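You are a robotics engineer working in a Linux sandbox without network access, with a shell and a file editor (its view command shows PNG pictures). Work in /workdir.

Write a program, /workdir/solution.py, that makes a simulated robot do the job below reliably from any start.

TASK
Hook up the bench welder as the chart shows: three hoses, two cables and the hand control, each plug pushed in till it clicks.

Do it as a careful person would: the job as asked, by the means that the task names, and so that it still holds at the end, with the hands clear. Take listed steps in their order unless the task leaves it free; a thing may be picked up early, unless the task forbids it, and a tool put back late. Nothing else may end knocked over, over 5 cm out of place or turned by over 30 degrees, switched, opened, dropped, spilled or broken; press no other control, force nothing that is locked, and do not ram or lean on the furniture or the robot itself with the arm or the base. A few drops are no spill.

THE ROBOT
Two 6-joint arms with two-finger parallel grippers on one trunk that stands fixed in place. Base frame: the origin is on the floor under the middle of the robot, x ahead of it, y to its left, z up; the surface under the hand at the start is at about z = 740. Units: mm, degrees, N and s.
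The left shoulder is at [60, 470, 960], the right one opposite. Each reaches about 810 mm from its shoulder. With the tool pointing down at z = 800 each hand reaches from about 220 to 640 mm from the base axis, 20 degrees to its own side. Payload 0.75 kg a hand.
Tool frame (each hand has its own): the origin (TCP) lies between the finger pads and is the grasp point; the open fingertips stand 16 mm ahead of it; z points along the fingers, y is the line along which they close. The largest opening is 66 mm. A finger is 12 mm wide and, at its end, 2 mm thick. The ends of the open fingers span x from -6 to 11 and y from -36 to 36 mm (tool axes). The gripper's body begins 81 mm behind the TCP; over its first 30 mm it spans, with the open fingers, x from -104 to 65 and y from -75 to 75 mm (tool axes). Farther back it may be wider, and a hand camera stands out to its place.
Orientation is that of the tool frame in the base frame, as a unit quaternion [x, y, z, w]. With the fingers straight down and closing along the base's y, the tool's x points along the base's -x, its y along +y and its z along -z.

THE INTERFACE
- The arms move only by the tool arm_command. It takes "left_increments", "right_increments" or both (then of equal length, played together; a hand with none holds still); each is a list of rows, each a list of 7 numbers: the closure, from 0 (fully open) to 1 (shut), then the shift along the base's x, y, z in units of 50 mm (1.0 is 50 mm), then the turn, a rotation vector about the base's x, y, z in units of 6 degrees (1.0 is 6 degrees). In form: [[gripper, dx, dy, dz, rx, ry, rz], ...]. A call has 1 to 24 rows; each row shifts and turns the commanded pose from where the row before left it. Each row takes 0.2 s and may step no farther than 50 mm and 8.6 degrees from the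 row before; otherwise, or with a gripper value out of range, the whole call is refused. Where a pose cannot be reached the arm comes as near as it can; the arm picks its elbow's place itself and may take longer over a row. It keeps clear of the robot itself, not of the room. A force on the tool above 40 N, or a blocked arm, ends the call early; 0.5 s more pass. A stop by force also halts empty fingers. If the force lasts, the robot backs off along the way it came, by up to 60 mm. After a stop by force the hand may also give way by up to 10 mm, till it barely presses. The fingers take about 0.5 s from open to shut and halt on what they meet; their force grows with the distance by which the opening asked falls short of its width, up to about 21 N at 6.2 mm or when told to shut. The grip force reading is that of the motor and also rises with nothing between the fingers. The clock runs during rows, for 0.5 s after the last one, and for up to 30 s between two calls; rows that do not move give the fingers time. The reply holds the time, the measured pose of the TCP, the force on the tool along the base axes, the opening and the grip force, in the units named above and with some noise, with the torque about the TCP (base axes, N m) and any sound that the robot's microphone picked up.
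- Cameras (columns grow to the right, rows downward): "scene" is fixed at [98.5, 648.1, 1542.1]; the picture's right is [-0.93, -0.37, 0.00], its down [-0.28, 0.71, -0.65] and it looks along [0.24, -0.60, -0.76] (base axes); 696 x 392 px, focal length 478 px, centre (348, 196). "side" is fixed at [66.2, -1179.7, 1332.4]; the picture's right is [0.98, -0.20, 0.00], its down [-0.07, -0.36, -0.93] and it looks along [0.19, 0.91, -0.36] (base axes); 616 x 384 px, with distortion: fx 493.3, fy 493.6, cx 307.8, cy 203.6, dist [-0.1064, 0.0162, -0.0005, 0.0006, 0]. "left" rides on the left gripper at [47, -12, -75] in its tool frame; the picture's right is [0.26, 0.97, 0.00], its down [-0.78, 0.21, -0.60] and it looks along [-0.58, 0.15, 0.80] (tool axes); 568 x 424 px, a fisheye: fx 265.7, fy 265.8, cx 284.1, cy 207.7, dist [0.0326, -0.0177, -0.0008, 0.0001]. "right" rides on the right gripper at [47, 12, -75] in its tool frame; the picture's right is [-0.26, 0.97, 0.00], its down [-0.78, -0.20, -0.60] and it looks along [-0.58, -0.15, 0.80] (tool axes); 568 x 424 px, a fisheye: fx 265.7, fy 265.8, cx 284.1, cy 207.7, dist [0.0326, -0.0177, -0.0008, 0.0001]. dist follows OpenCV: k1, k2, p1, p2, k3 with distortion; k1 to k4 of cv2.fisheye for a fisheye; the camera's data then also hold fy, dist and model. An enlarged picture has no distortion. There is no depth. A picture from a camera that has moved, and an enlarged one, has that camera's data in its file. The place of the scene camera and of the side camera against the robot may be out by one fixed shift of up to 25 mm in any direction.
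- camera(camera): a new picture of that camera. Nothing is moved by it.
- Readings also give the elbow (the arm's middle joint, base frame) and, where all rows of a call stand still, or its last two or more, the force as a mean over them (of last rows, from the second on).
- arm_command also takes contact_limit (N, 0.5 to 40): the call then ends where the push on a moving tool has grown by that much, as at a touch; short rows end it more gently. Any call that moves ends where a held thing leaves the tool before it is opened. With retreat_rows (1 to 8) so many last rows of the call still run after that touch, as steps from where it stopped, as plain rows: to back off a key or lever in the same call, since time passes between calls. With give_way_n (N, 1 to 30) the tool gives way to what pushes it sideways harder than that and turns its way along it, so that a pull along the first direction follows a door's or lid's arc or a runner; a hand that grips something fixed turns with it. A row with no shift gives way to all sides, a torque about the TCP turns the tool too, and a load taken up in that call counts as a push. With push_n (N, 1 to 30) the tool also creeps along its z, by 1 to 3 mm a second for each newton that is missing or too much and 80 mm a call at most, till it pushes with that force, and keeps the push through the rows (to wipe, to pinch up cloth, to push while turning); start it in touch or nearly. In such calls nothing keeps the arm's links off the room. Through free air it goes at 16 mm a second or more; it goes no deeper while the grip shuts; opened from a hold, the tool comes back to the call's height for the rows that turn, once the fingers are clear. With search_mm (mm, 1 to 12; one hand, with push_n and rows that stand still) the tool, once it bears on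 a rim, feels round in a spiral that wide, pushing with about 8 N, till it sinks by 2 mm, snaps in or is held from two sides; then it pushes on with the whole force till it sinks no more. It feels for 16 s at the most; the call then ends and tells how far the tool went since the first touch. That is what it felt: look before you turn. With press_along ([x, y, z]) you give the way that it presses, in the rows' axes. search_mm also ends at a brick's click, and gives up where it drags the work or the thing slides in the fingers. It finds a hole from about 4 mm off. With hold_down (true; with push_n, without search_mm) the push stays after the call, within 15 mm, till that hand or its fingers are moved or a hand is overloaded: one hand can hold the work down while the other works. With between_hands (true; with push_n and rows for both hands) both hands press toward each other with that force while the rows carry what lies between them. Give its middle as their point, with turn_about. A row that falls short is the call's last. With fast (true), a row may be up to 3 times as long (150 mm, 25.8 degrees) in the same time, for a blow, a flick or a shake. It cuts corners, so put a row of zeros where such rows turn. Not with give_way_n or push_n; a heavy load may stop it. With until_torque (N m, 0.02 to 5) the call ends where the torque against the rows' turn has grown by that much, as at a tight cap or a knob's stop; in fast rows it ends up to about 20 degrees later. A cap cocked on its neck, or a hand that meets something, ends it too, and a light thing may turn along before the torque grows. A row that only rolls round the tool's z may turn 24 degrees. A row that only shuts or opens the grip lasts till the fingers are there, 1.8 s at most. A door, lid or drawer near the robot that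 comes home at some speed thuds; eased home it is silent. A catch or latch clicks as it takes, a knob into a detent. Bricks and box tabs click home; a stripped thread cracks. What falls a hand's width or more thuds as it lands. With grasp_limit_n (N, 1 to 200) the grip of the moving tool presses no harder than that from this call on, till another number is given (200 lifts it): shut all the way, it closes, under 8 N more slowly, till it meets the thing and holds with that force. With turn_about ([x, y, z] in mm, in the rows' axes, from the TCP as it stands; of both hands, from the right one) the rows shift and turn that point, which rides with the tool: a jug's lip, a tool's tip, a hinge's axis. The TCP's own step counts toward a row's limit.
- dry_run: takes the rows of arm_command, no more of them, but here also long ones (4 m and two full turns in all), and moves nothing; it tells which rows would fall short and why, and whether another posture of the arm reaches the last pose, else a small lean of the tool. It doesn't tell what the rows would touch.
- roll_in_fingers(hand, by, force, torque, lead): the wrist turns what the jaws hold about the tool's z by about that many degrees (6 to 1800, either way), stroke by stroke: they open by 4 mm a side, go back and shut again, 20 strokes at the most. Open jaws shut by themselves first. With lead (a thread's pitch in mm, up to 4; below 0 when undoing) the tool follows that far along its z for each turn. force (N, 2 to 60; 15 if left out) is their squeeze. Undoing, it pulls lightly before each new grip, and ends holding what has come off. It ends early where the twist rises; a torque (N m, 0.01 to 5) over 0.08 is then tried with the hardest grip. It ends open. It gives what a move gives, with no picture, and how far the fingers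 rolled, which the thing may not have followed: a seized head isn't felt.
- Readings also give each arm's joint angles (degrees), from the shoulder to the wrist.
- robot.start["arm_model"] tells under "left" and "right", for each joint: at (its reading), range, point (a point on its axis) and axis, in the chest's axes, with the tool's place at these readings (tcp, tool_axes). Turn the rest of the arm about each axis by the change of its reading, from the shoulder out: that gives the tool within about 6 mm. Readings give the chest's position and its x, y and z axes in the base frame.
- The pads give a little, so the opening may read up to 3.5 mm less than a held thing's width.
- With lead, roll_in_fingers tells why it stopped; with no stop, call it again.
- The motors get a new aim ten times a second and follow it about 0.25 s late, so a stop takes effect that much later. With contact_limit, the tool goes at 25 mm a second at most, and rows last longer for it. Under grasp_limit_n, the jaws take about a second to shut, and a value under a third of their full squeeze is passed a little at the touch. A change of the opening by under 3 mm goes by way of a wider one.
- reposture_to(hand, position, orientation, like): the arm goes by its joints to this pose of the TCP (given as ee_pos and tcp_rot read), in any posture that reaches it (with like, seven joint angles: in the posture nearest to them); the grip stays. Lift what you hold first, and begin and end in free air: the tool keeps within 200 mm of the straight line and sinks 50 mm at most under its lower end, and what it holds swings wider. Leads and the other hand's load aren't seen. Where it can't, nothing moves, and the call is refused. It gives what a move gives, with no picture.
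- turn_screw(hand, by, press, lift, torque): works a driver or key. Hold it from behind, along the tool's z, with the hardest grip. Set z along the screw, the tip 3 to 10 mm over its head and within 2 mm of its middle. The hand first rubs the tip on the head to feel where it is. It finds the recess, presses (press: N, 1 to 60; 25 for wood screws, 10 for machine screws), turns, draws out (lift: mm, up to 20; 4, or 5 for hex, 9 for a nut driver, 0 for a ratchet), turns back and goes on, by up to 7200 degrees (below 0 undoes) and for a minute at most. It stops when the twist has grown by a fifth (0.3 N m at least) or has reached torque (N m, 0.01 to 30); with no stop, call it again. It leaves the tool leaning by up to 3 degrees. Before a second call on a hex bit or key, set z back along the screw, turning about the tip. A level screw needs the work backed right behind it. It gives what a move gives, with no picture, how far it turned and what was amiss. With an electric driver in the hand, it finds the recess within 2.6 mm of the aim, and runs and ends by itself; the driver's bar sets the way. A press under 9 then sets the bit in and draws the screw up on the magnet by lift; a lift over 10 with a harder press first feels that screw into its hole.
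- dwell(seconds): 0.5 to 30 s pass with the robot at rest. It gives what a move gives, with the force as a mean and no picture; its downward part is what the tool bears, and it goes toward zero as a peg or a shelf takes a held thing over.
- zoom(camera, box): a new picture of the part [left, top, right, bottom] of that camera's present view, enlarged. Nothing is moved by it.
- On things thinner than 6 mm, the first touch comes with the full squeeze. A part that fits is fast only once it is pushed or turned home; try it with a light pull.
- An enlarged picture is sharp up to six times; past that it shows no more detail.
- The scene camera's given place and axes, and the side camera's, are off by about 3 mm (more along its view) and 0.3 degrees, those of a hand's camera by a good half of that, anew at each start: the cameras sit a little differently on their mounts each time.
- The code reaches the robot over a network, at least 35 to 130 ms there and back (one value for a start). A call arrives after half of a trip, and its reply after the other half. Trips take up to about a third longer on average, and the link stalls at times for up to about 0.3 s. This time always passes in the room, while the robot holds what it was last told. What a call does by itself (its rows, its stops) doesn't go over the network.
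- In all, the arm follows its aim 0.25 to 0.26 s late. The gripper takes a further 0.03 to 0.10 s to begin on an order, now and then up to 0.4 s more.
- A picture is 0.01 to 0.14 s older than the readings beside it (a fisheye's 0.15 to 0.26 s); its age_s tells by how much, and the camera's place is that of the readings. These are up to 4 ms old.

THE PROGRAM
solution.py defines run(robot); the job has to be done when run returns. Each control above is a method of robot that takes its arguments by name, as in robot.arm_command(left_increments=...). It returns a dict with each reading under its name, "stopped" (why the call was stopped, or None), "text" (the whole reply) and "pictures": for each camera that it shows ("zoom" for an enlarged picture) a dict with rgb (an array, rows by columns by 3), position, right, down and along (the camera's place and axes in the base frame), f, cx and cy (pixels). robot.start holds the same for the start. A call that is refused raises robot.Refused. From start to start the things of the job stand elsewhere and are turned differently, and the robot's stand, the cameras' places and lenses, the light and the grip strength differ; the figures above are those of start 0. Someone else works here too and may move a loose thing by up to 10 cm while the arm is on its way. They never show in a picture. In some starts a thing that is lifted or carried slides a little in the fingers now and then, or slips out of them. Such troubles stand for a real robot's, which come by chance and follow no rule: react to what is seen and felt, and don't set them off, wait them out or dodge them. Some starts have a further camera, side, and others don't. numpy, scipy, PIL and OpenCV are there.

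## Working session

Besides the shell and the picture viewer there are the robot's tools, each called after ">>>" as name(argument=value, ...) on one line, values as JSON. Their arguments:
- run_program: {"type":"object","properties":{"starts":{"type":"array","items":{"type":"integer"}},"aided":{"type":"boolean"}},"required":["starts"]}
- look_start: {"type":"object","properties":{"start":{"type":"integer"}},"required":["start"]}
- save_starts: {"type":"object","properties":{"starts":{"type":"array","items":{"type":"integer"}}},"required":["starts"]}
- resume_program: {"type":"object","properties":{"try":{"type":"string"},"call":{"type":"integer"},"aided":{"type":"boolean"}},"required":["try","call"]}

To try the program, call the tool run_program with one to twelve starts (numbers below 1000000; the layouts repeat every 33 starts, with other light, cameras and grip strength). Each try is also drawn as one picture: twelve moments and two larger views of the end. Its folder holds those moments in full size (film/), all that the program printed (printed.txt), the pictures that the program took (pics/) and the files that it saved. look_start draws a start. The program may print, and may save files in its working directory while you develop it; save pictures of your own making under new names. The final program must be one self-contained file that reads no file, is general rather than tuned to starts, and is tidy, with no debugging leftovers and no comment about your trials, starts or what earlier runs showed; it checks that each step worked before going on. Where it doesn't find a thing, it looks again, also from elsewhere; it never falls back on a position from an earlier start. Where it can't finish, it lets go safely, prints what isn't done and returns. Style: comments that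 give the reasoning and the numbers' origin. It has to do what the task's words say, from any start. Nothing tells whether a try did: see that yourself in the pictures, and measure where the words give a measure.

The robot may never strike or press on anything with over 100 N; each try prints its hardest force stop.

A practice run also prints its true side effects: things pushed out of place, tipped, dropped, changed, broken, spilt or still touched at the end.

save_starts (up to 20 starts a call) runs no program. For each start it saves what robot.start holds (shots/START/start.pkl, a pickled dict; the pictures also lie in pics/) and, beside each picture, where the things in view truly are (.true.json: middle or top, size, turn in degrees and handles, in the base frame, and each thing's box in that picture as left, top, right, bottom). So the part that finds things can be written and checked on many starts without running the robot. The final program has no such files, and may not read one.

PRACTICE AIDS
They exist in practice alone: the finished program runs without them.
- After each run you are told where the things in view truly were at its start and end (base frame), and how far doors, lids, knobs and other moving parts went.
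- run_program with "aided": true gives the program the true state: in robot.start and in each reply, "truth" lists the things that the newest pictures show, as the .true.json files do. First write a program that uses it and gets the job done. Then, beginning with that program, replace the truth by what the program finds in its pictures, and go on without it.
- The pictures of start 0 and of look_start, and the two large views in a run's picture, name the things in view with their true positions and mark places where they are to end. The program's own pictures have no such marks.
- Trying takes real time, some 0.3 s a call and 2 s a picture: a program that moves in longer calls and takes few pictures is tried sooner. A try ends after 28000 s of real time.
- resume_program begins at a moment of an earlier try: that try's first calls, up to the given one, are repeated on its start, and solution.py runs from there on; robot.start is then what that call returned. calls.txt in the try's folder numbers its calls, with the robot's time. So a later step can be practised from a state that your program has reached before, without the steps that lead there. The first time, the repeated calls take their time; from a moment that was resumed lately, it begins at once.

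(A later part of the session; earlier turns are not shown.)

>>> run_program(starts=[1345,1346,1347,1348,1349,1350,1351,1352,1322,1334,1326,1336])

```text
start 1345: the program ran to its end; ended at 620 s after 391 calls; force stops 0; side effects: none; picture: runs/059_start1345/film.png
truly, at the start (base frame, mm): blue hose middle [300.0, 266.0, 744.0]; blue plug middle [399.0, 295.0, 748.0], turned -113.0 degrees; blue plug middle [348.0, 175.0, 748.0], turned -113.0 degrees; red hose middle [262.0, 236.0, 744.0]; red plug middle [372.0, 369.0, 748.0], turned -87.0 degrees; red plug middle [387.0, 117.0, 748.0], turned -87.0 degrees; green hose middle [370.0, -44.0, 744.0]; green plug middle [452.0, 6.0, 747.0], turned -95.0 degrees; green plug middle [442.0, -107.0, 747.0], turned -95.0 degrees; black cable middle [316.0, -67.0, 744.0]; black plug middle [422.0, 59.0, 751.0], turned -85.0 degrees; black plug middle [444.0, -172.0, 751.0], turned -85.0 degrees; yellow cable middle [310.0, -383.0, 745.0]; yellow plug middle [400.0, -325.0, 751.0], turned -97.0 degrees; yellow plug middle [383.0, -462.0, 751.0], turned -97.0 degrees; grey lead middle [295.0, -285.0, 745.0]
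truly, at the end (base frame, mm): blue hose middle [417.0, 224.0, 790.0]; blue plug middle [488.0, 295.0, 795.0], turned -83.0 degrees; blue plug middle [507.0, 165.0, 795.0], turned -90.0 degrees; red hose middle [377.0, 222.0, 771.0]; red plug middle [478.0, 357.0, 795.0], turned -82.0 degrees; red plug middle [507.0, 105.0, 795.0], turned -90.0 degrees; green hose middle [430.0, -70.0, 791.0]; green plug middle [508.0, -15.0, 795.0], turned -90.0 degrees; green plug middle [505.0, -130.0, 795.0], turned -93.0 degrees; black cable middle [383.0, -66.0, 778.0]; black plug middle [503.0, 45.0, 795.0], turned -90.0 degrees; black plug middle [496.0, -188.0, 795.0], turned -94.0 degrees; yellow cable middle [414.0, -371.0, 788.0]; yellow plug middle [489.0, -304.0, 795.0], turned -94.0 degrees; yellow plug middle [503.0, -440.0, 795.0], turned -90.0 degrees; grey lead middle [377.0, -279.0, 768.0]
All eleven plugs have clicked and are still in.

start 1346: the program ran to its end; ended at 685 s after 429 calls; force stops 0; side effects: none; picture: runs/059_start1346/film.png
truly, at the start (base frame, mm): blue hose middle [378.0, 390.0, 744.0]; blue plug middle [427.0, 480.0, 748.0], turned -68.0 degrees; blue plug middle [477.0, 360.0, 748.0], turned -68.0 degrees; red hose middle [319.0, 485.0, 744.0]; red plug middle [479.0, 550.0, 748.0], turned -115.0 degrees; red plug middle [373.0, 321.0, 748.0], turned -115.0 degrees; green hose middle [364.0, 166.0, 744.0]; green plug middle [452.0, 204.0, 747.0], turned -102.0 degrees; green plug middle [428.0, 94.0, 747.0], turned -102.0 degrees; black cable middle [352.0, 126.0, 744.0]; black plug middle [463.0, 247.0, 751.0], turned -87.0 degrees; black plug middle [476.0, 16.0, 751.0], turned -87.0 degrees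; yellow cable middle [346.0, -151.0, 745.0]; yellow plug middle [407.0, -65.0, 751.0], turned -88.0 degrees; yellow plug middle [411.0, -203.0, 751.0], turned -88.0 degrees; grey lead middle [380.0, -56.0, 745.0]
truly, at the end (base frame, mm): blue hose middle [467.0, 420.0, 791.0]; blue plug middle [538.0, 484.0, 795.0], turned -87.0 degrees; blue plug middle [558.0, 365.0, 795.0], turned -90.0 degrees; red hose middle [428.0, 421.0, 771.0]; red plug middle [534.0, 546.0, 795.0], turned -87.0 degrees; red plug middle [557.0, 305.0, 795.0], turned -90.0 degrees; green hose middle [484.0, 127.0, 791.0]; green plug middle [558.0, 185.0, 795.0], turned -90.0 degrees; green plug middle [564.0, 71.0, 795.0], turned -89.0 degrees; black cable middle [440.0, 127.0, 778.0]; black plug middle [554.0, 245.0, 795.0], turned -90.0 degrees; black plug middle [559.0, 13.0, 795.0], turned -90.0 degrees; yellow cable middle [492.0, -186.0, 788.0]; yellow plug middle [561.0, -103.0, 795.0], turned -90.0 degrees; yellow plug middle [553.0, -241.0, 795.0], turned -89.0 degrees; grey lead middle [440.0, -73.0, 768.0]
All eleven plugs have clicked and are still in.

start 1347: the program ran to its end; ended at 616 s after 381 calls; force stops 0; side effects: none; picture: runs/059_start1347/film.png
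truly, at the start (base frame, mm): blue hose middle [422.0, 343.0, 744.0]; blue plug middle [471.0, 434.0, 748.0], turned -67.0 degrees; blue plug middle [521.0, 314.0, 748.0], turned -67.0 degrees; red hose middle [293.0, 351.0, 744.0]; red plug middle [387.0, 496.0, 748.0], turned -80.0 degrees; red plug middle [431.0, 248.0, 748.0], turned -80.0 degrees; green hose middle [389.0, 105.0, 744.0]; green plug middle [471.0, 155.0, 747.0], turned -95.0 degrees; green plug middle [462.0, 42.0, 747.0], turned -95.0 degrees; black cable middle [351.0, 62.0, 744.0]; black plug middle [442.0, 200.0, 751.0], turned -78.0 degrees; black plug middle [491.0, -26.0, 751.0], turned -78.0 degrees; yellow cable middle [385.0, -292.0, 745.0]; yellow plug middle [433.0, -196.0, 751.0], turned -67.0 degrees; yellow plug middle [488.0, -323.0, 751.0], turned -67.0 degrees; grey lead middle [350.0, -103.0, 745.0]
truly, at the end (base frame, mm): blue hose middle [471.0, 373.0, 791.0]; blue plug middle [544.0, 448.0, 795.0], turned -78.0 degrees; blue plug middle [558.0, 315.0, 795.0], turned -90.0 degrees; red hose middle [428.0, 370.0, 770.0]; red plug middle [531.0, 508.0, 795.0], turned -78.0 degrees; red plug middle [558.0, 255.0, 795.0], turned -90.0 degrees; green hose middle [470.0, 85.0, 792.0]; green plug middle [558.0, 135.0, 795.0], turned -90.0 degrees; green plug middle [535.0, 25.0, 795.0], turned -90.0 degrees; black cable middle [425.0, 86.0, 779.0]; black plug middle [554.0, 195.0, 795.0], turned -90.0 degrees; black plug middle [529.0, -33.0, 795.0], turned -90.0 degrees; yellow cable middle [459.0, -222.0, 788.0]; yellow plug middle [528.0, -149.0, 795.0], turned -90.0 degrees; yellow plug middle [552.0, -290.0, 795.0], turned -89.0 degrees; grey lead middle [410.0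, -116.0, 768.0]
All eleven plugs have clicked and are still in.

start 1348: the program ran to its end; ended at 664 s after 423 calls; force stops 0; side effects: none; picture: runs/059_start1348/film.png
truly, at the start (base frame, mm): blue hose middle [382.0, 331.0, 744.0]; blue plug middle [468.0, 388.0, 748.0], turned -95.0 degrees; blue plug middle [456.0, 259.0, 748.0], turned -95.0 degrees; red hose middle [311.0, 335.0, 744.0]; red plug middle [425.0, 465.0, 748.0], turned -88.0 degrees; red plug middle [433.0, 213.0, 748.0], turned -88.0 degrees; green hose middle [381.0, 53.0, 744.0]; green plug middle [460.0, 107.0, 747.0], turned -92.0 degrees; green plug middle [456.0, -6.0, 747.0], turned -92.0 degrees; black cable middle [357.0, 65.0, 744.0]; black plug middle [495.0, 155.0, 751.0], turned -101.0 degrees; black plug middle [450.0, -71.0, 751.0], turned -101.0 degrees; yellow cable middle [386.0, -251.0, 745.0]; yellow plug middle [480.0, -200.0, 751.0], turned -101.0 degrees; yellow plug middle [453.0, -335.0, 751.0], turned -101.0 degrees; grey lead middle [362.0, -180.0, 745.0]
truly, at the end (base frame, mm): blue hose middle [464.0, 321.0, 790.0]; blue plug middle [531.0, 391.0, 795.0], turned -84.0 degrees; blue plug middle [557.0, 265.0, 795.0], turned -90.0 degrees; red hose middle [424.0, 321.0, 772.0]; red plug middle [524.0, 452.0, 795.0], turned -84.0 degrees; red plug middle [556.0, 205.0, 795.0], turned -90.0 degrees; green hose middle [464.0, 35.0, 790.0]; green plug middle [558.0, 85.0, 795.0], turned -90.0 degrees; green plug middle [521.0, -28.0, 795.0], turned -89.0 degrees; black cable middle [419.0, 34.0, 779.0]; black plug middle [553.0, 145.0, 795.0], turned -90.0 degrees; black plug middle [517.0, -86.0, 795.0], turned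 -89.0 degrees; yellow cable middle [454.0, -276.0, 788.0]; yellow plug middle [517.0, -202.0, 795.0], turned -89.0 degrees; yellow plug middle [553.0, -340.0, 795.0], turned -90.0 degrees; grey lead middle [401.0, -181.0, 767.0]
All eleven plugs have clicked and are still in.

start 1349: the program ran to its end; ended at 594 s after 380 calls; force stops 0; side effects: none; picture: runs/059_start1349/film.png
truly, at the start (base frame, mm): blue hose middle [352.0, 317.0, 744.0]; blue plug middle [408.0, 395.0, 748.0], turned -75.0 degrees; blue plug middle [444.0, 303.0, 748.0], turned -57.0 degrees; red hose middle [328.0, 352.0, 744.0]; red plug middle [445.0, 486.0, 748.0], turned -85.0 degrees; red plug middle [446.0, 225.0, 748.0], turned -90.0 degrees; green hose middle [319.0, 11.0, 744.0]; green plug middle [379.0, 87.0, 747.0], turned -75.0 degrees; green plug middle [409.0, -22.0, 747.0], turned -75.0 degrees; black cable middle [323.0, 9.0, 744.0]; black plug middle [421.0, 141.0, 751.0], turned -81.0 degrees; black plug middle [456.0, -88.0, 751.0], turned -81.0 degrees; yellow cable middle [318.0, -294.0, 746.0]; yellow plug middle [358.0, -189.0, 751.0], turned -66.0 degrees; yellow plug middle [413.0, -315.0, 751.0], turned -66.0 degrees; grey lead middle [330.0, -171.0, 745.0]
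truly, at the end (base frame, mm): blue hose middle [424.0, 335.0, 790.0]; blue plug middle [497.0, 403.0, 795.0], turned -93.0 degrees; blue plug middle [507.0, 265.0, 795.0], turned -90.0 degrees; red hose middle [390.0, 337.0, 773.0]; red plug middle [499.0, 465.0, 795.0], turned -94.0 degrees; red plug middle [507.0, 205.0, 795.0], turned -91.0 degrees; green hose middle [431.0, 29.0, 790.0]; green plug middle [508.0, 85.0, 795.0], turned -91.0 degrees; green plug middle [508.0, -28.0, 795.0], turned -90.0 degrees; black cable middle [387.0, 31.0, 778.0]; black plug middle [503.0, 145.0, 795.0], turned -90.0 degrees; black plug middle [503.0, -86.0, 795.0], turned -90.0 degrees; yellow cable middle [424.0, -282.0, 789.0]; yellow plug middle [502.0, -202.0, 795.0], turned -90.0 degrees; yellow plug middle [503.0, -340.0, 795.0], turned -90.0 degrees; grey lead middle [385.0, -175.0, 768.0]
All eleven plugs have clicked and are still in.

start 1350: the program ran to its end; ended at 706 s after 423 calls; force stops 0; side effects: none; picture: runs/059_start1350/film.png
truly, at the start (base frame, mm): blue hose middle [429.0, 251.0, 744.0]; blue plug middle [459.0, 350.0, 748.0], turned -56.0 degrees; blue plug middle [531.0, 242.0, 748.0], turned -56.0 degrees; red hose middle [303.0, 275.0, 744.0]; red plug middle [413.0, 408.0, 748.0], turned -86.0 degrees; red plug middle [429.0, 156.0, 748.0], turned -86.0 degrees; green hose middle [377.0, -36.0, 744.0]; green plug middle [448.0, 29.0, 747.0], turned -84.0 degrees; green plug middle [460.0, -83.0, 747.0], turned -84.0 degrees; black cable middle [335.0, 2.0, 744.0]; black plug middle [472.0, 92.0, 751.0], turned -101.0 degrees; black plug middle [428.0, -134.0, 751.0], turned -101.0 degrees; yellow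 cable middle [334.0, -344.0, 745.0]; yellow plug middle [364.0, -250.0, 751.0], turned -63.0 degrees; yellow plug middle [426.0, -373.0, 751.0], turned -63.0 degrees; grey lead middle [323.0, -248.0, 745.0]
truly, at the end (base frame, mm): blue hose middle [468.0, 269.0, 790.0]; blue plug middle [541.0, 336.0, 795.0], turned -83.0 degrees; blue plug middle [557.0, 215.0, 795.0], turned -90.0 degrees; red hose middle [428.0, 269.0, 771.0]; red plug middle [534.0, 398.0, 795.0], turned -83.0 degrees; red plug middle [557.0, 155.0, 795.0], turned -90.0 degrees; green hose middle [464.0, -16.0, 790.0]; green plug middle [557.0, 35.0, 795.0], turned -90.0 degrees; green plug middle [521.0, -81.0, 795.0], turned -90.0 degrees; black cable middle [420.0, -15.0, 778.0]; black plug middle [553.0, 95.0, 795.0], turned -91.0 degrees; black plug middle [516.0, -139.0, 794.0], turned -90.0 degrees; yellow cable middle [466.0, -325.0, 788.0]; yellow plug middle [516.0, -255.0, 795.0], turned -90.0 degrees; yellow plug middle [553.0, -390.0, 795.0], turned -90.0 degrees; grey lead middle [404.0, -240.0, 768.0]
All eleven plugs have clicked and are still in.

start 1351: the program ran to its end; ended at 631 s after 390 calls; force stops 0; side effects: none; picture: runs/059_start1351/film.png
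truly, at the start (base frame, mm): blue hose middle [290.0, 404.0, 744.0]; blue plug middle [389.0, 431.0, 748.0], turned -114.0 degrees; blue plug middle [336.0, 312.0, 748.0], turned -114.0 degrees; red hose middle [257.0, 396.0, 744.0]; red plug middle [380.0, 517.0, 748.0], turned -92.0 degrees; red plug middle [370.0, 265.0, 748.0], turned -92.0 degrees; green hose middle [357.0, 107.0, 744.0]; green plug middle [443.0, 149.0, 747.0], turned -100.0 degrees; green plug middle [423.0, 38.0, 747.0], turned -100.0 degrees; black cable middle [274.0, 92.0, 744.0]; black plug middle [405.0, 192.0, 751.0], turned -97.0 degrees; black plug middle [375.0, -37.0, 751.0], turned -97.0 degrees; yellow cable middle [305.0, -267.0, 745.0]; yellow plug middle [373.0, -185.0, 751.0], turned -82.0 degrees; yellow plug middle [392.0, -322.0, 751.0], turned -82.0 degrees; grey lead middle [300.0, -147.0, 745.0]
truly, at the end (base frame, mm): blue hose middle [453.0, 377.0, 791.0]; blue plug middle [557.0, 440.0, 795.0], turned -73.0 degrees; blue plug middle [507.0, 315.0, 795.0], turned -90.0 degrees; red hose middle [405.0, 370.0, 770.0]; red plug middle [538.0, 499.0, 795.0], turned -72.0 degrees; red plug middle [507.0, 255.0, 795.0], turned -90.0 degrees; green hose middle [431.0, 78.0, 790.0]; green plug middle [507.0, 135.0, 795.0], turned -90.0 degrees; green plug middle [508.0, 16.0, 795.0], turned -95.0 degrees; black cable middle [384.0, 82.0, 778.0]; black plug middle [503.0, 195.0, 795.0], turned -90.0 degrees; black plug middle [499.0, -41.0, 795.0], turned -96.0 degrees; yellow cable middle [417.0, -224.0, 788.0]; yellow plug middle [486.0, -157.0, 795.0], turned -96.0 degrees; yellow plug middle [503.0, -290.0, 795.0], turned -90.0 degrees; grey lead middle [379.0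, -134.0, 768.0]
All eleven plugs have clicked and are still in.

start 1352: the program ran to its end; ended at 615 s after 382 calls; force stops 0; side effects: none; picture: runs/059_start1352/film.png
truly, at the start (base frame, mm): blue hose middle [358.0, 258.0, 744.0]; blue plug middle [429.0, 333.0, 748.0], turned -83.0 degrees; blue plug middle [445.0, 204.0, 748.0], turned -83.0 degrees; red hose middle [307.0, 240.0, 744.0]; red plug middle [390.0, 392.0, 748.0], turned -75.0 degrees; red plug middle [453.0, 148.0, 748.0], turned -75.0 degrees; green hose middle [332.0, -54.0, 744.0]; green plug middle [378.0, 30.0, 747.0], turned -65.0 degrees; green plug middle [426.0, -72.0, 747.0], turned -65.0 degrees; black cable middle [302.0, -43.0, 744.0]; black plug middle [387.0, 97.0, 751.0], turned -76.0 degrees; black plug middle [444.0, -127.0, 751.0], turned -76.0 degrees; yellow cable middle [366.0, -355.0, 745.0]; yellow plug middle [407.0, -256.0, 751.0], turned -63.0 degrees; yellow plug middle [471.0, -379.0, 751.0], turned -63.0 degrees; grey lead middle [318.0, -198.0, 745.0]
truly, at the end (base frame, mm): blue hose middle [430.0, 275.0, 790.0]; blue plug middle [515.0, 336.0, 795.0], turned -86.0 degrees; blue plug middle [507.0, 215.0, 795.0], turned -90.0 degrees; red hose middle [391.0, 275.0, 772.0]; red plug middle [510.0, 398.0, 795.0], turned -85.0 degrees; red plug middle [507.0, 155.0, 795.0], turned -90.0 degrees; green hose middle [440.0, -25.0, 790.0]; green plug middle [508.0, 35.0, 795.0], turned -90.0 degrees; green plug middle [525.0, -84.0, 795.0], turned -95.0 degrees; black cable middle [393.0, -21.0, 779.0]; black plug middle [502.0, 95.0, 795.0], turned -90.0 degrees; black plug middle [515.0, -141.0, 795.0], turned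 -95.0 degrees; yellow cable middle [421.0, -320.0, 789.0]; yellow plug middle [504.0, -257.0, 795.0], turned -95.0 degrees; yellow plug middle [503.0, -390.0, 795.0], turned -90.0 degrees; grey lead middle [390.0, -218.0, 768.0]
All eleven plugs have clicked and are still in.

start 1322: the program ran to its end; ended at 681 s after 405 calls; force stops 0; side effects: none; picture: runs/059_start1322/film.png
truly, at the start (base frame, mm): blue hose middle [401.0, 435.0, 744.0]; blue plug middle [504.0, 438.0, 748.0], turned -127.0 degrees; blue plug middle [425.0, 335.0, 748.0], turned -127.0 degrees; red hose middle [319.0, 367.0, 744.0]; red plug middle [431.0, 498.0, 748.0], turned -87.0 degrees; red plug middle [443.0, 246.0, 748.0], turned -87.0 degrees; green hose middle [416.0, 139.0, 744.0]; green plug middle [512.0, 169.0, 747.0], turned -112.0 degrees; green plug middle [469.0, 64.0, 747.0], turned -112.0 degrees; black cable middle [333.0, 42.0, 744.0]; black plug middle [412.0, 187.0, 751.0], turned -73.0 degrees; black plug middle [479.0, -35.0, 751.0], turned -73.0 degrees; yellow cable middle [409.0, -242.0, 745.0]; yellow plug middle [497.0, -180.0, 751.0], turned -95.0 degrees; yellow plug middle [485.0, -318.0, 751.0], turned -95.0 degrees; grey lead middle [376.0, -97.0, 745.0]
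truly, at the end (base frame, mm): blue hose middle [478.0, 377.0, 789.0]; blue plug middle [560.0, 441.0, 795.0], turned -86.0 degrees; blue plug middle [557.0, 315.0, 795.0], turned -90.0 degrees; red hose middle [440.0, 377.0, 771.0]; red plug middle [556.0, 502.0, 795.0], turned -86.0 degrees; red plug middle [556.0, 255.0, 795.0], turned -91.0 degrees; green hose middle [488.0, 70.0, 790.0]; green plug middle [557.0, 135.0, 795.0], turned -90.0 degrees; green plug middle [572.0, 23.0, 795.0], turned -92.0 degrees; black cable middle [442.0, 81.0, 778.0]; black plug middle [553.0, 195.0, 795.0], turned -90.0 degrees; black plug middle [564.0, -35.0, 794.0], turned -92.0 degrees; yellow cable middle [474.0, -217.0, 789.0]; yellow plug middle [559.0, -151.0, 795.0], turned -93.0 degrees; yellow plug middle [553.0, -290.0, 795.0], turned -90.0 degrees; grey lead middle [441.0, -114.0, 768.0]
All eleven plugs have clicked and are still in.

start 1334: the program ran to its end; ended at 680 s after 416 calls; force stops 0; side effects: none; picture: runs/059_start1334/film.png
truly, at the start (base frame, mm): blue hose middle [345.0, 208.0, 746.0]; blue plug middle [431.0, 267.0, 748.0], turned -93.0 degrees; blue plug middle [419.0, 141.0, 748.0], turned -91.0 degrees; red hose middle [358.0, 208.0, 744.0]; red plug middle [471.0, 339.0, 748.0], turned -85.0 degrees; red plug middle [484.0, 89.0, 748.0], turned -89.0 degrees; green hose middle [285.0, -37.0, 747.0]; green plug middle [376.0, -7.0, 748.0], turned -108.0 degrees; green plug middle [342.0, -113.0, 747.0], turned -107.0 degrees; black cable middle [330.0, -72.0, 747.0]; black plug middle [455.0, 34.0, 751.0], turned -95.0 degrees; black plug middle [438.0, -197.0, 751.0], turned -95.0 degrees; yellow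 cable middle [339.0, -355.0, 745.0]; yellow plug middle [441.0, -322.0, 751.0], turned -112.0 degrees; yellow plug middle [389.0, -450.0, 751.0], turned -112.0 degrees; grey lead middle [319.0, -266.0, 745.0]
truly, at the end (base frame, mm): blue hose middle [427.0, 231.0, 790.0]; blue plug middle [507.0, 295.0, 795.0], turned -90.0 degrees; blue plug middle [507.0, 165.0, 795.0], turned -91.0 degrees; red hose middle [391.0, 231.0, 774.0]; red plug middle [507.0, 357.0, 795.0], turned -90.0 degrees; red plug middle [507.0, 105.0, 795.0], turned -90.0 degrees; green hose middle [431.0, -71.0, 789.0]; green plug middle [508.0, -15.0, 795.0], turned -90.0 degrees; green plug middle [507.0, -128.0, 795.0], turned -90.0 degrees; black cable middle [387.0, -69.0, 778.0]; black plug middle [503.0, 45.0, 795.0], turned -91.0 degrees; black plug middle [503.0, -186.0, 795.0], turned -90.0 degrees; yellow cable middle [421.0, -370.0, 788.0]; yellow plug middle [503.0, -302.0, 795.0], turned -90.0 degrees; yellow plug middle [503.0, -440.0, 795.0], turned -90.0 degrees; grey lead middle [384.0, -275.0, 768.0]
All eleven plugs have clicked and are still in.

start 1326: the program ran to its end; ended at 661 s after 398 calls; force stops 0; side effects: none; picture: runs/059_start1326/film.png
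truly, at the start (base frame, mm): blue hose middle [281.0, 292.0, 744.0]; blue plug middle [338.0, 378.0, 748.0], turned -73.0 degrees; blue plug middle [377.0, 254.0, 748.0], turned -73.0 degrees; red hose middle [280.0, 326.0, 744.0]; red plug middle [386.0, 462.0, 748.0], turned -85.0 degrees; red plug middle [409.0, 211.0, 748.0], turned -85.0 degrees; green hose middle [338.0, 72.0, 744.0]; green plug middle [428.0, 104.0, 747.0], turned -106.0 degrees; green plug middle [397.0, -4.0, 747.0], turned -106.0 degrees; black cable middle [337.0, 56.0, 744.0]; black plug middle [457.0, 168.0, 751.0], turned -91.0 degrees; black plug middle [452.0, -63.0, 751.0], turned -91.0 degrees; yellow cable middle [300.0, -202.0, 747.0]; yellow plug middle [361.0, -112.0, 751.0], turned -88.0 degrees; yellow plug middle [366.0, -250.0, 751.0], turned -88.0 degrees; grey lead middle [329.0, -161.0, 745.0]
truly, at the end (base frame, mm): blue hose middle [468.0, 323.0, 790.0]; blue plug middle [582.0, 371.0, 795.0], turned -72.0 degrees; blue plug middle [507.0, 265.0, 795.0], turned -90.0 degrees; red hose middle [417.0, 314.0, 768.0]; red plug middle [562.0, 430.0, 795.0], turned -70.0 degrees; red plug middle [507.0, 205.0, 795.0], turned -90.0 degrees; green hose middle [433.0, 30.0, 790.0]; green plug middle [508.0, 85.0, 795.0], turned -90.0 degrees; green plug middle [513.0, -31.0, 795.0], turned -96.0 degrees; black cable middle [386.0, 34.0, 778.0]; black plug middle [503.0, 145.0, 795.0], turned -90.0 degrees; black plug middle [502.0, -88.0, 794.0], turned -96.0 degrees; yellow cable middle [432.0, -287.0, 790.0]; yellow plug middle [489.0, -203.0, 795.0], turned -96.0 degrees; yellow plug middle [503.0, -340.0, 795.0], turned -90.0 degrees; grey lead middle [376.0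, -167.0, 768.0]
All eleven plugs have clicked and are still in.

start 1336: the program ran to its end; ended at 604 s after 387 calls; force stops 0; side effects: none; picture: runs/059_start1336/film.png
truly, at the start (base frame, mm): blue hose middle [291.0, 257.0, 744.0]; blue plug middle [352.0, 340.0, 748.0], turned -75.0 degrees; blue plug middle [385.0, 214.0, 748.0], turned -75.0 degrees; red hose middle [266.0, 290.0, 744.0]; red plug middle [382.0, 418.0, 748.0], turned -89.0 degrees; red plug middle [387.0, 166.0, 748.0], turned -89.0 degrees; green hose middle [373.0, 66.0, 754.0]; green plug middle [459.0, 105.0, 747.0], turned -102.0 degrees; green plug middle [435.0, -6.0, 747.0], turned -102.0 degrees; black cable middle [265.0, -26.0, 744.0]; black plug middle [374.0, 98.0, 751.0], turned -86.0 degrees; black plug middle [391.0, -133.0, 751.0], turned -86.0 degrees; yellow cable middle [323.0, -303.0, 745.0]; yellow plug middle [429.0, -287.0, 751.0], turned -122.0 degrees; yellow plug middle [357.0, -404.0, 751.0], turned -122.0 degrees; grey lead middle [292.0, -203.0, 745.0]
truly, at the end (base frame, mm): blue hose middle [417.0, 272.0, 790.0]; blue plug middle [488.0, 347.0, 795.0], turned -78.0 degrees; blue plug middle [506.0, 215.0, 795.0], turned -90.0 degrees; red hose middle [375.0, 268.0, 771.0]; red plug middle [474.0, 407.0, 795.0], turned -78.0 degrees; red plug middle [507.0, 155.0, 795.0], turned -90.0 degrees; green hose middle [442.0, -22.0, 801.0]; green plug middle [508.0, 35.0, 795.0], turned -90.0 degrees; green plug middle [527.0, -82.0, 795.0], turned -99.0 degrees; black cable middle [391.0, -16.0, 777.0]; black plug middle [503.0, 95.0, 795.0], turned -90.0 degrees; black plug middle [512.0, -138.0, 794.0], turned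 -99.0 degrees; yellow cable middle [418.0, -316.0, 788.0]; yellow plug middle [494.0, -253.0, 795.0], turned -99.0 degrees; yellow plug middle [503.0, -390.0, 795.0], turned -91.0 degrees; grey lead middle [384.0, -214.0, 768.0]
All eleven plugs have clicked and are still in.
```

View /workdir/runs/059_start1322/film.png

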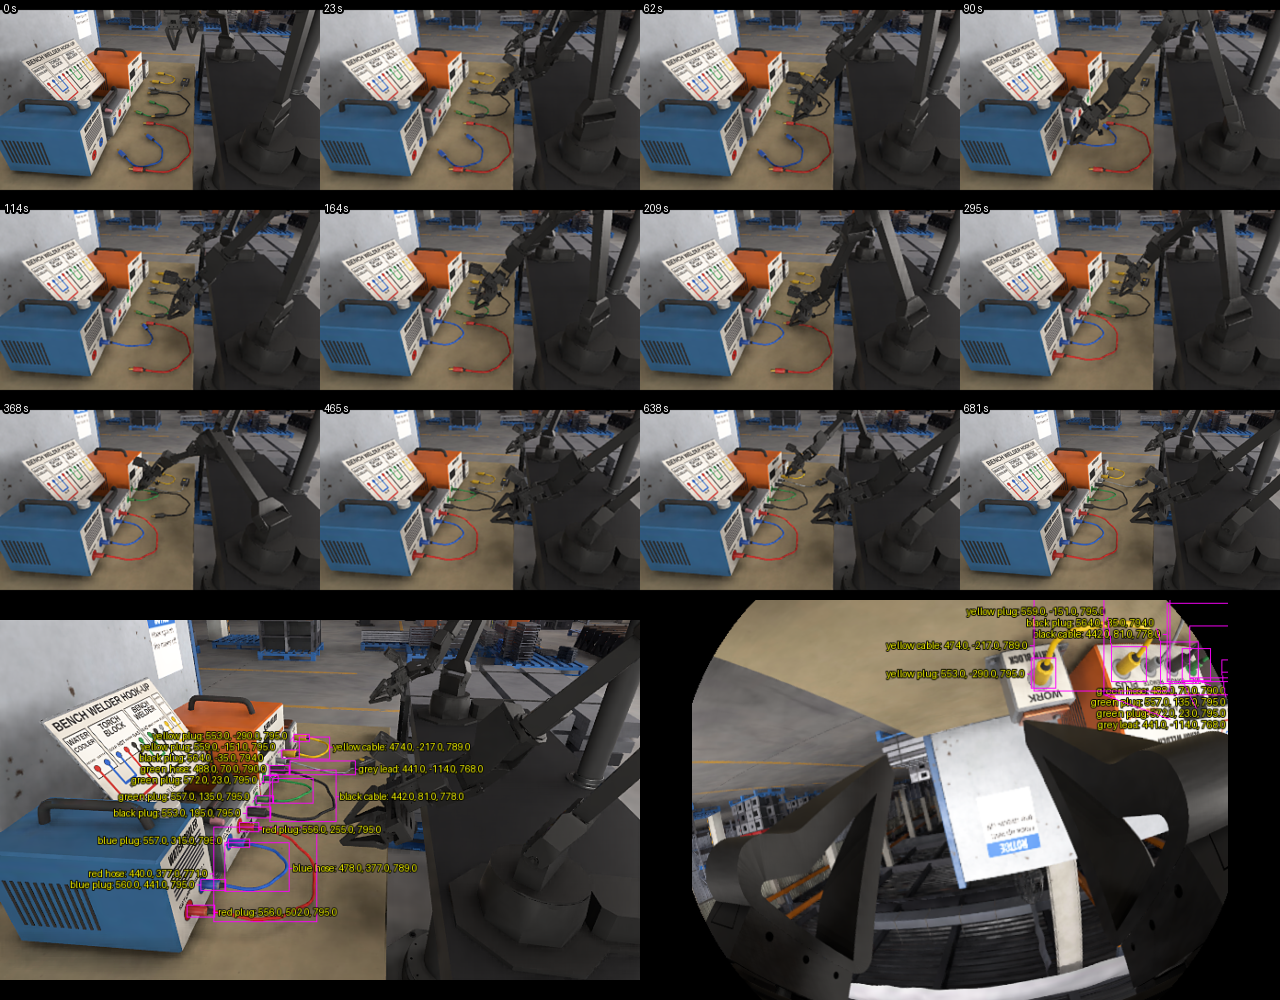

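```bash
cd /workdir; ls runs/059_start1322; cat runs/059_start1322/printed.txt | cut -c1-200; for d in runs/05[567]_*; do echo -n "$(basename $d): "; grep -cE 'left the tool|thud' $d/trace.txt; done | tr '\n' ' '; md5sum solution.py
```

```text
calls.txt
film
film.png
pics
printed.txt
solution.py
All eleven plugs have clicked and are still in.
055_start476: 0 055_start509: 0 055_start575: 0 055_start773: 0 055_start798: 0 055_start805: 0 055_start806: 0 055_start808: 0 055_start811: 0 055_start812: 1 055_start816: 1 055_start839: 1 056_start872: 0 056_start891: 0 056_start892: 0 056_start893: 0 056_start894: 1 056_start895: 0 056_start896: 2 056_start898: 0 056_start899: 0 056_start905: 0 056_start938: 0 056_start971: 0 057_start893: 0 057_start900: 1 27fb4bb9c68cafea9c9f6b2f660af95e  solution.py
```

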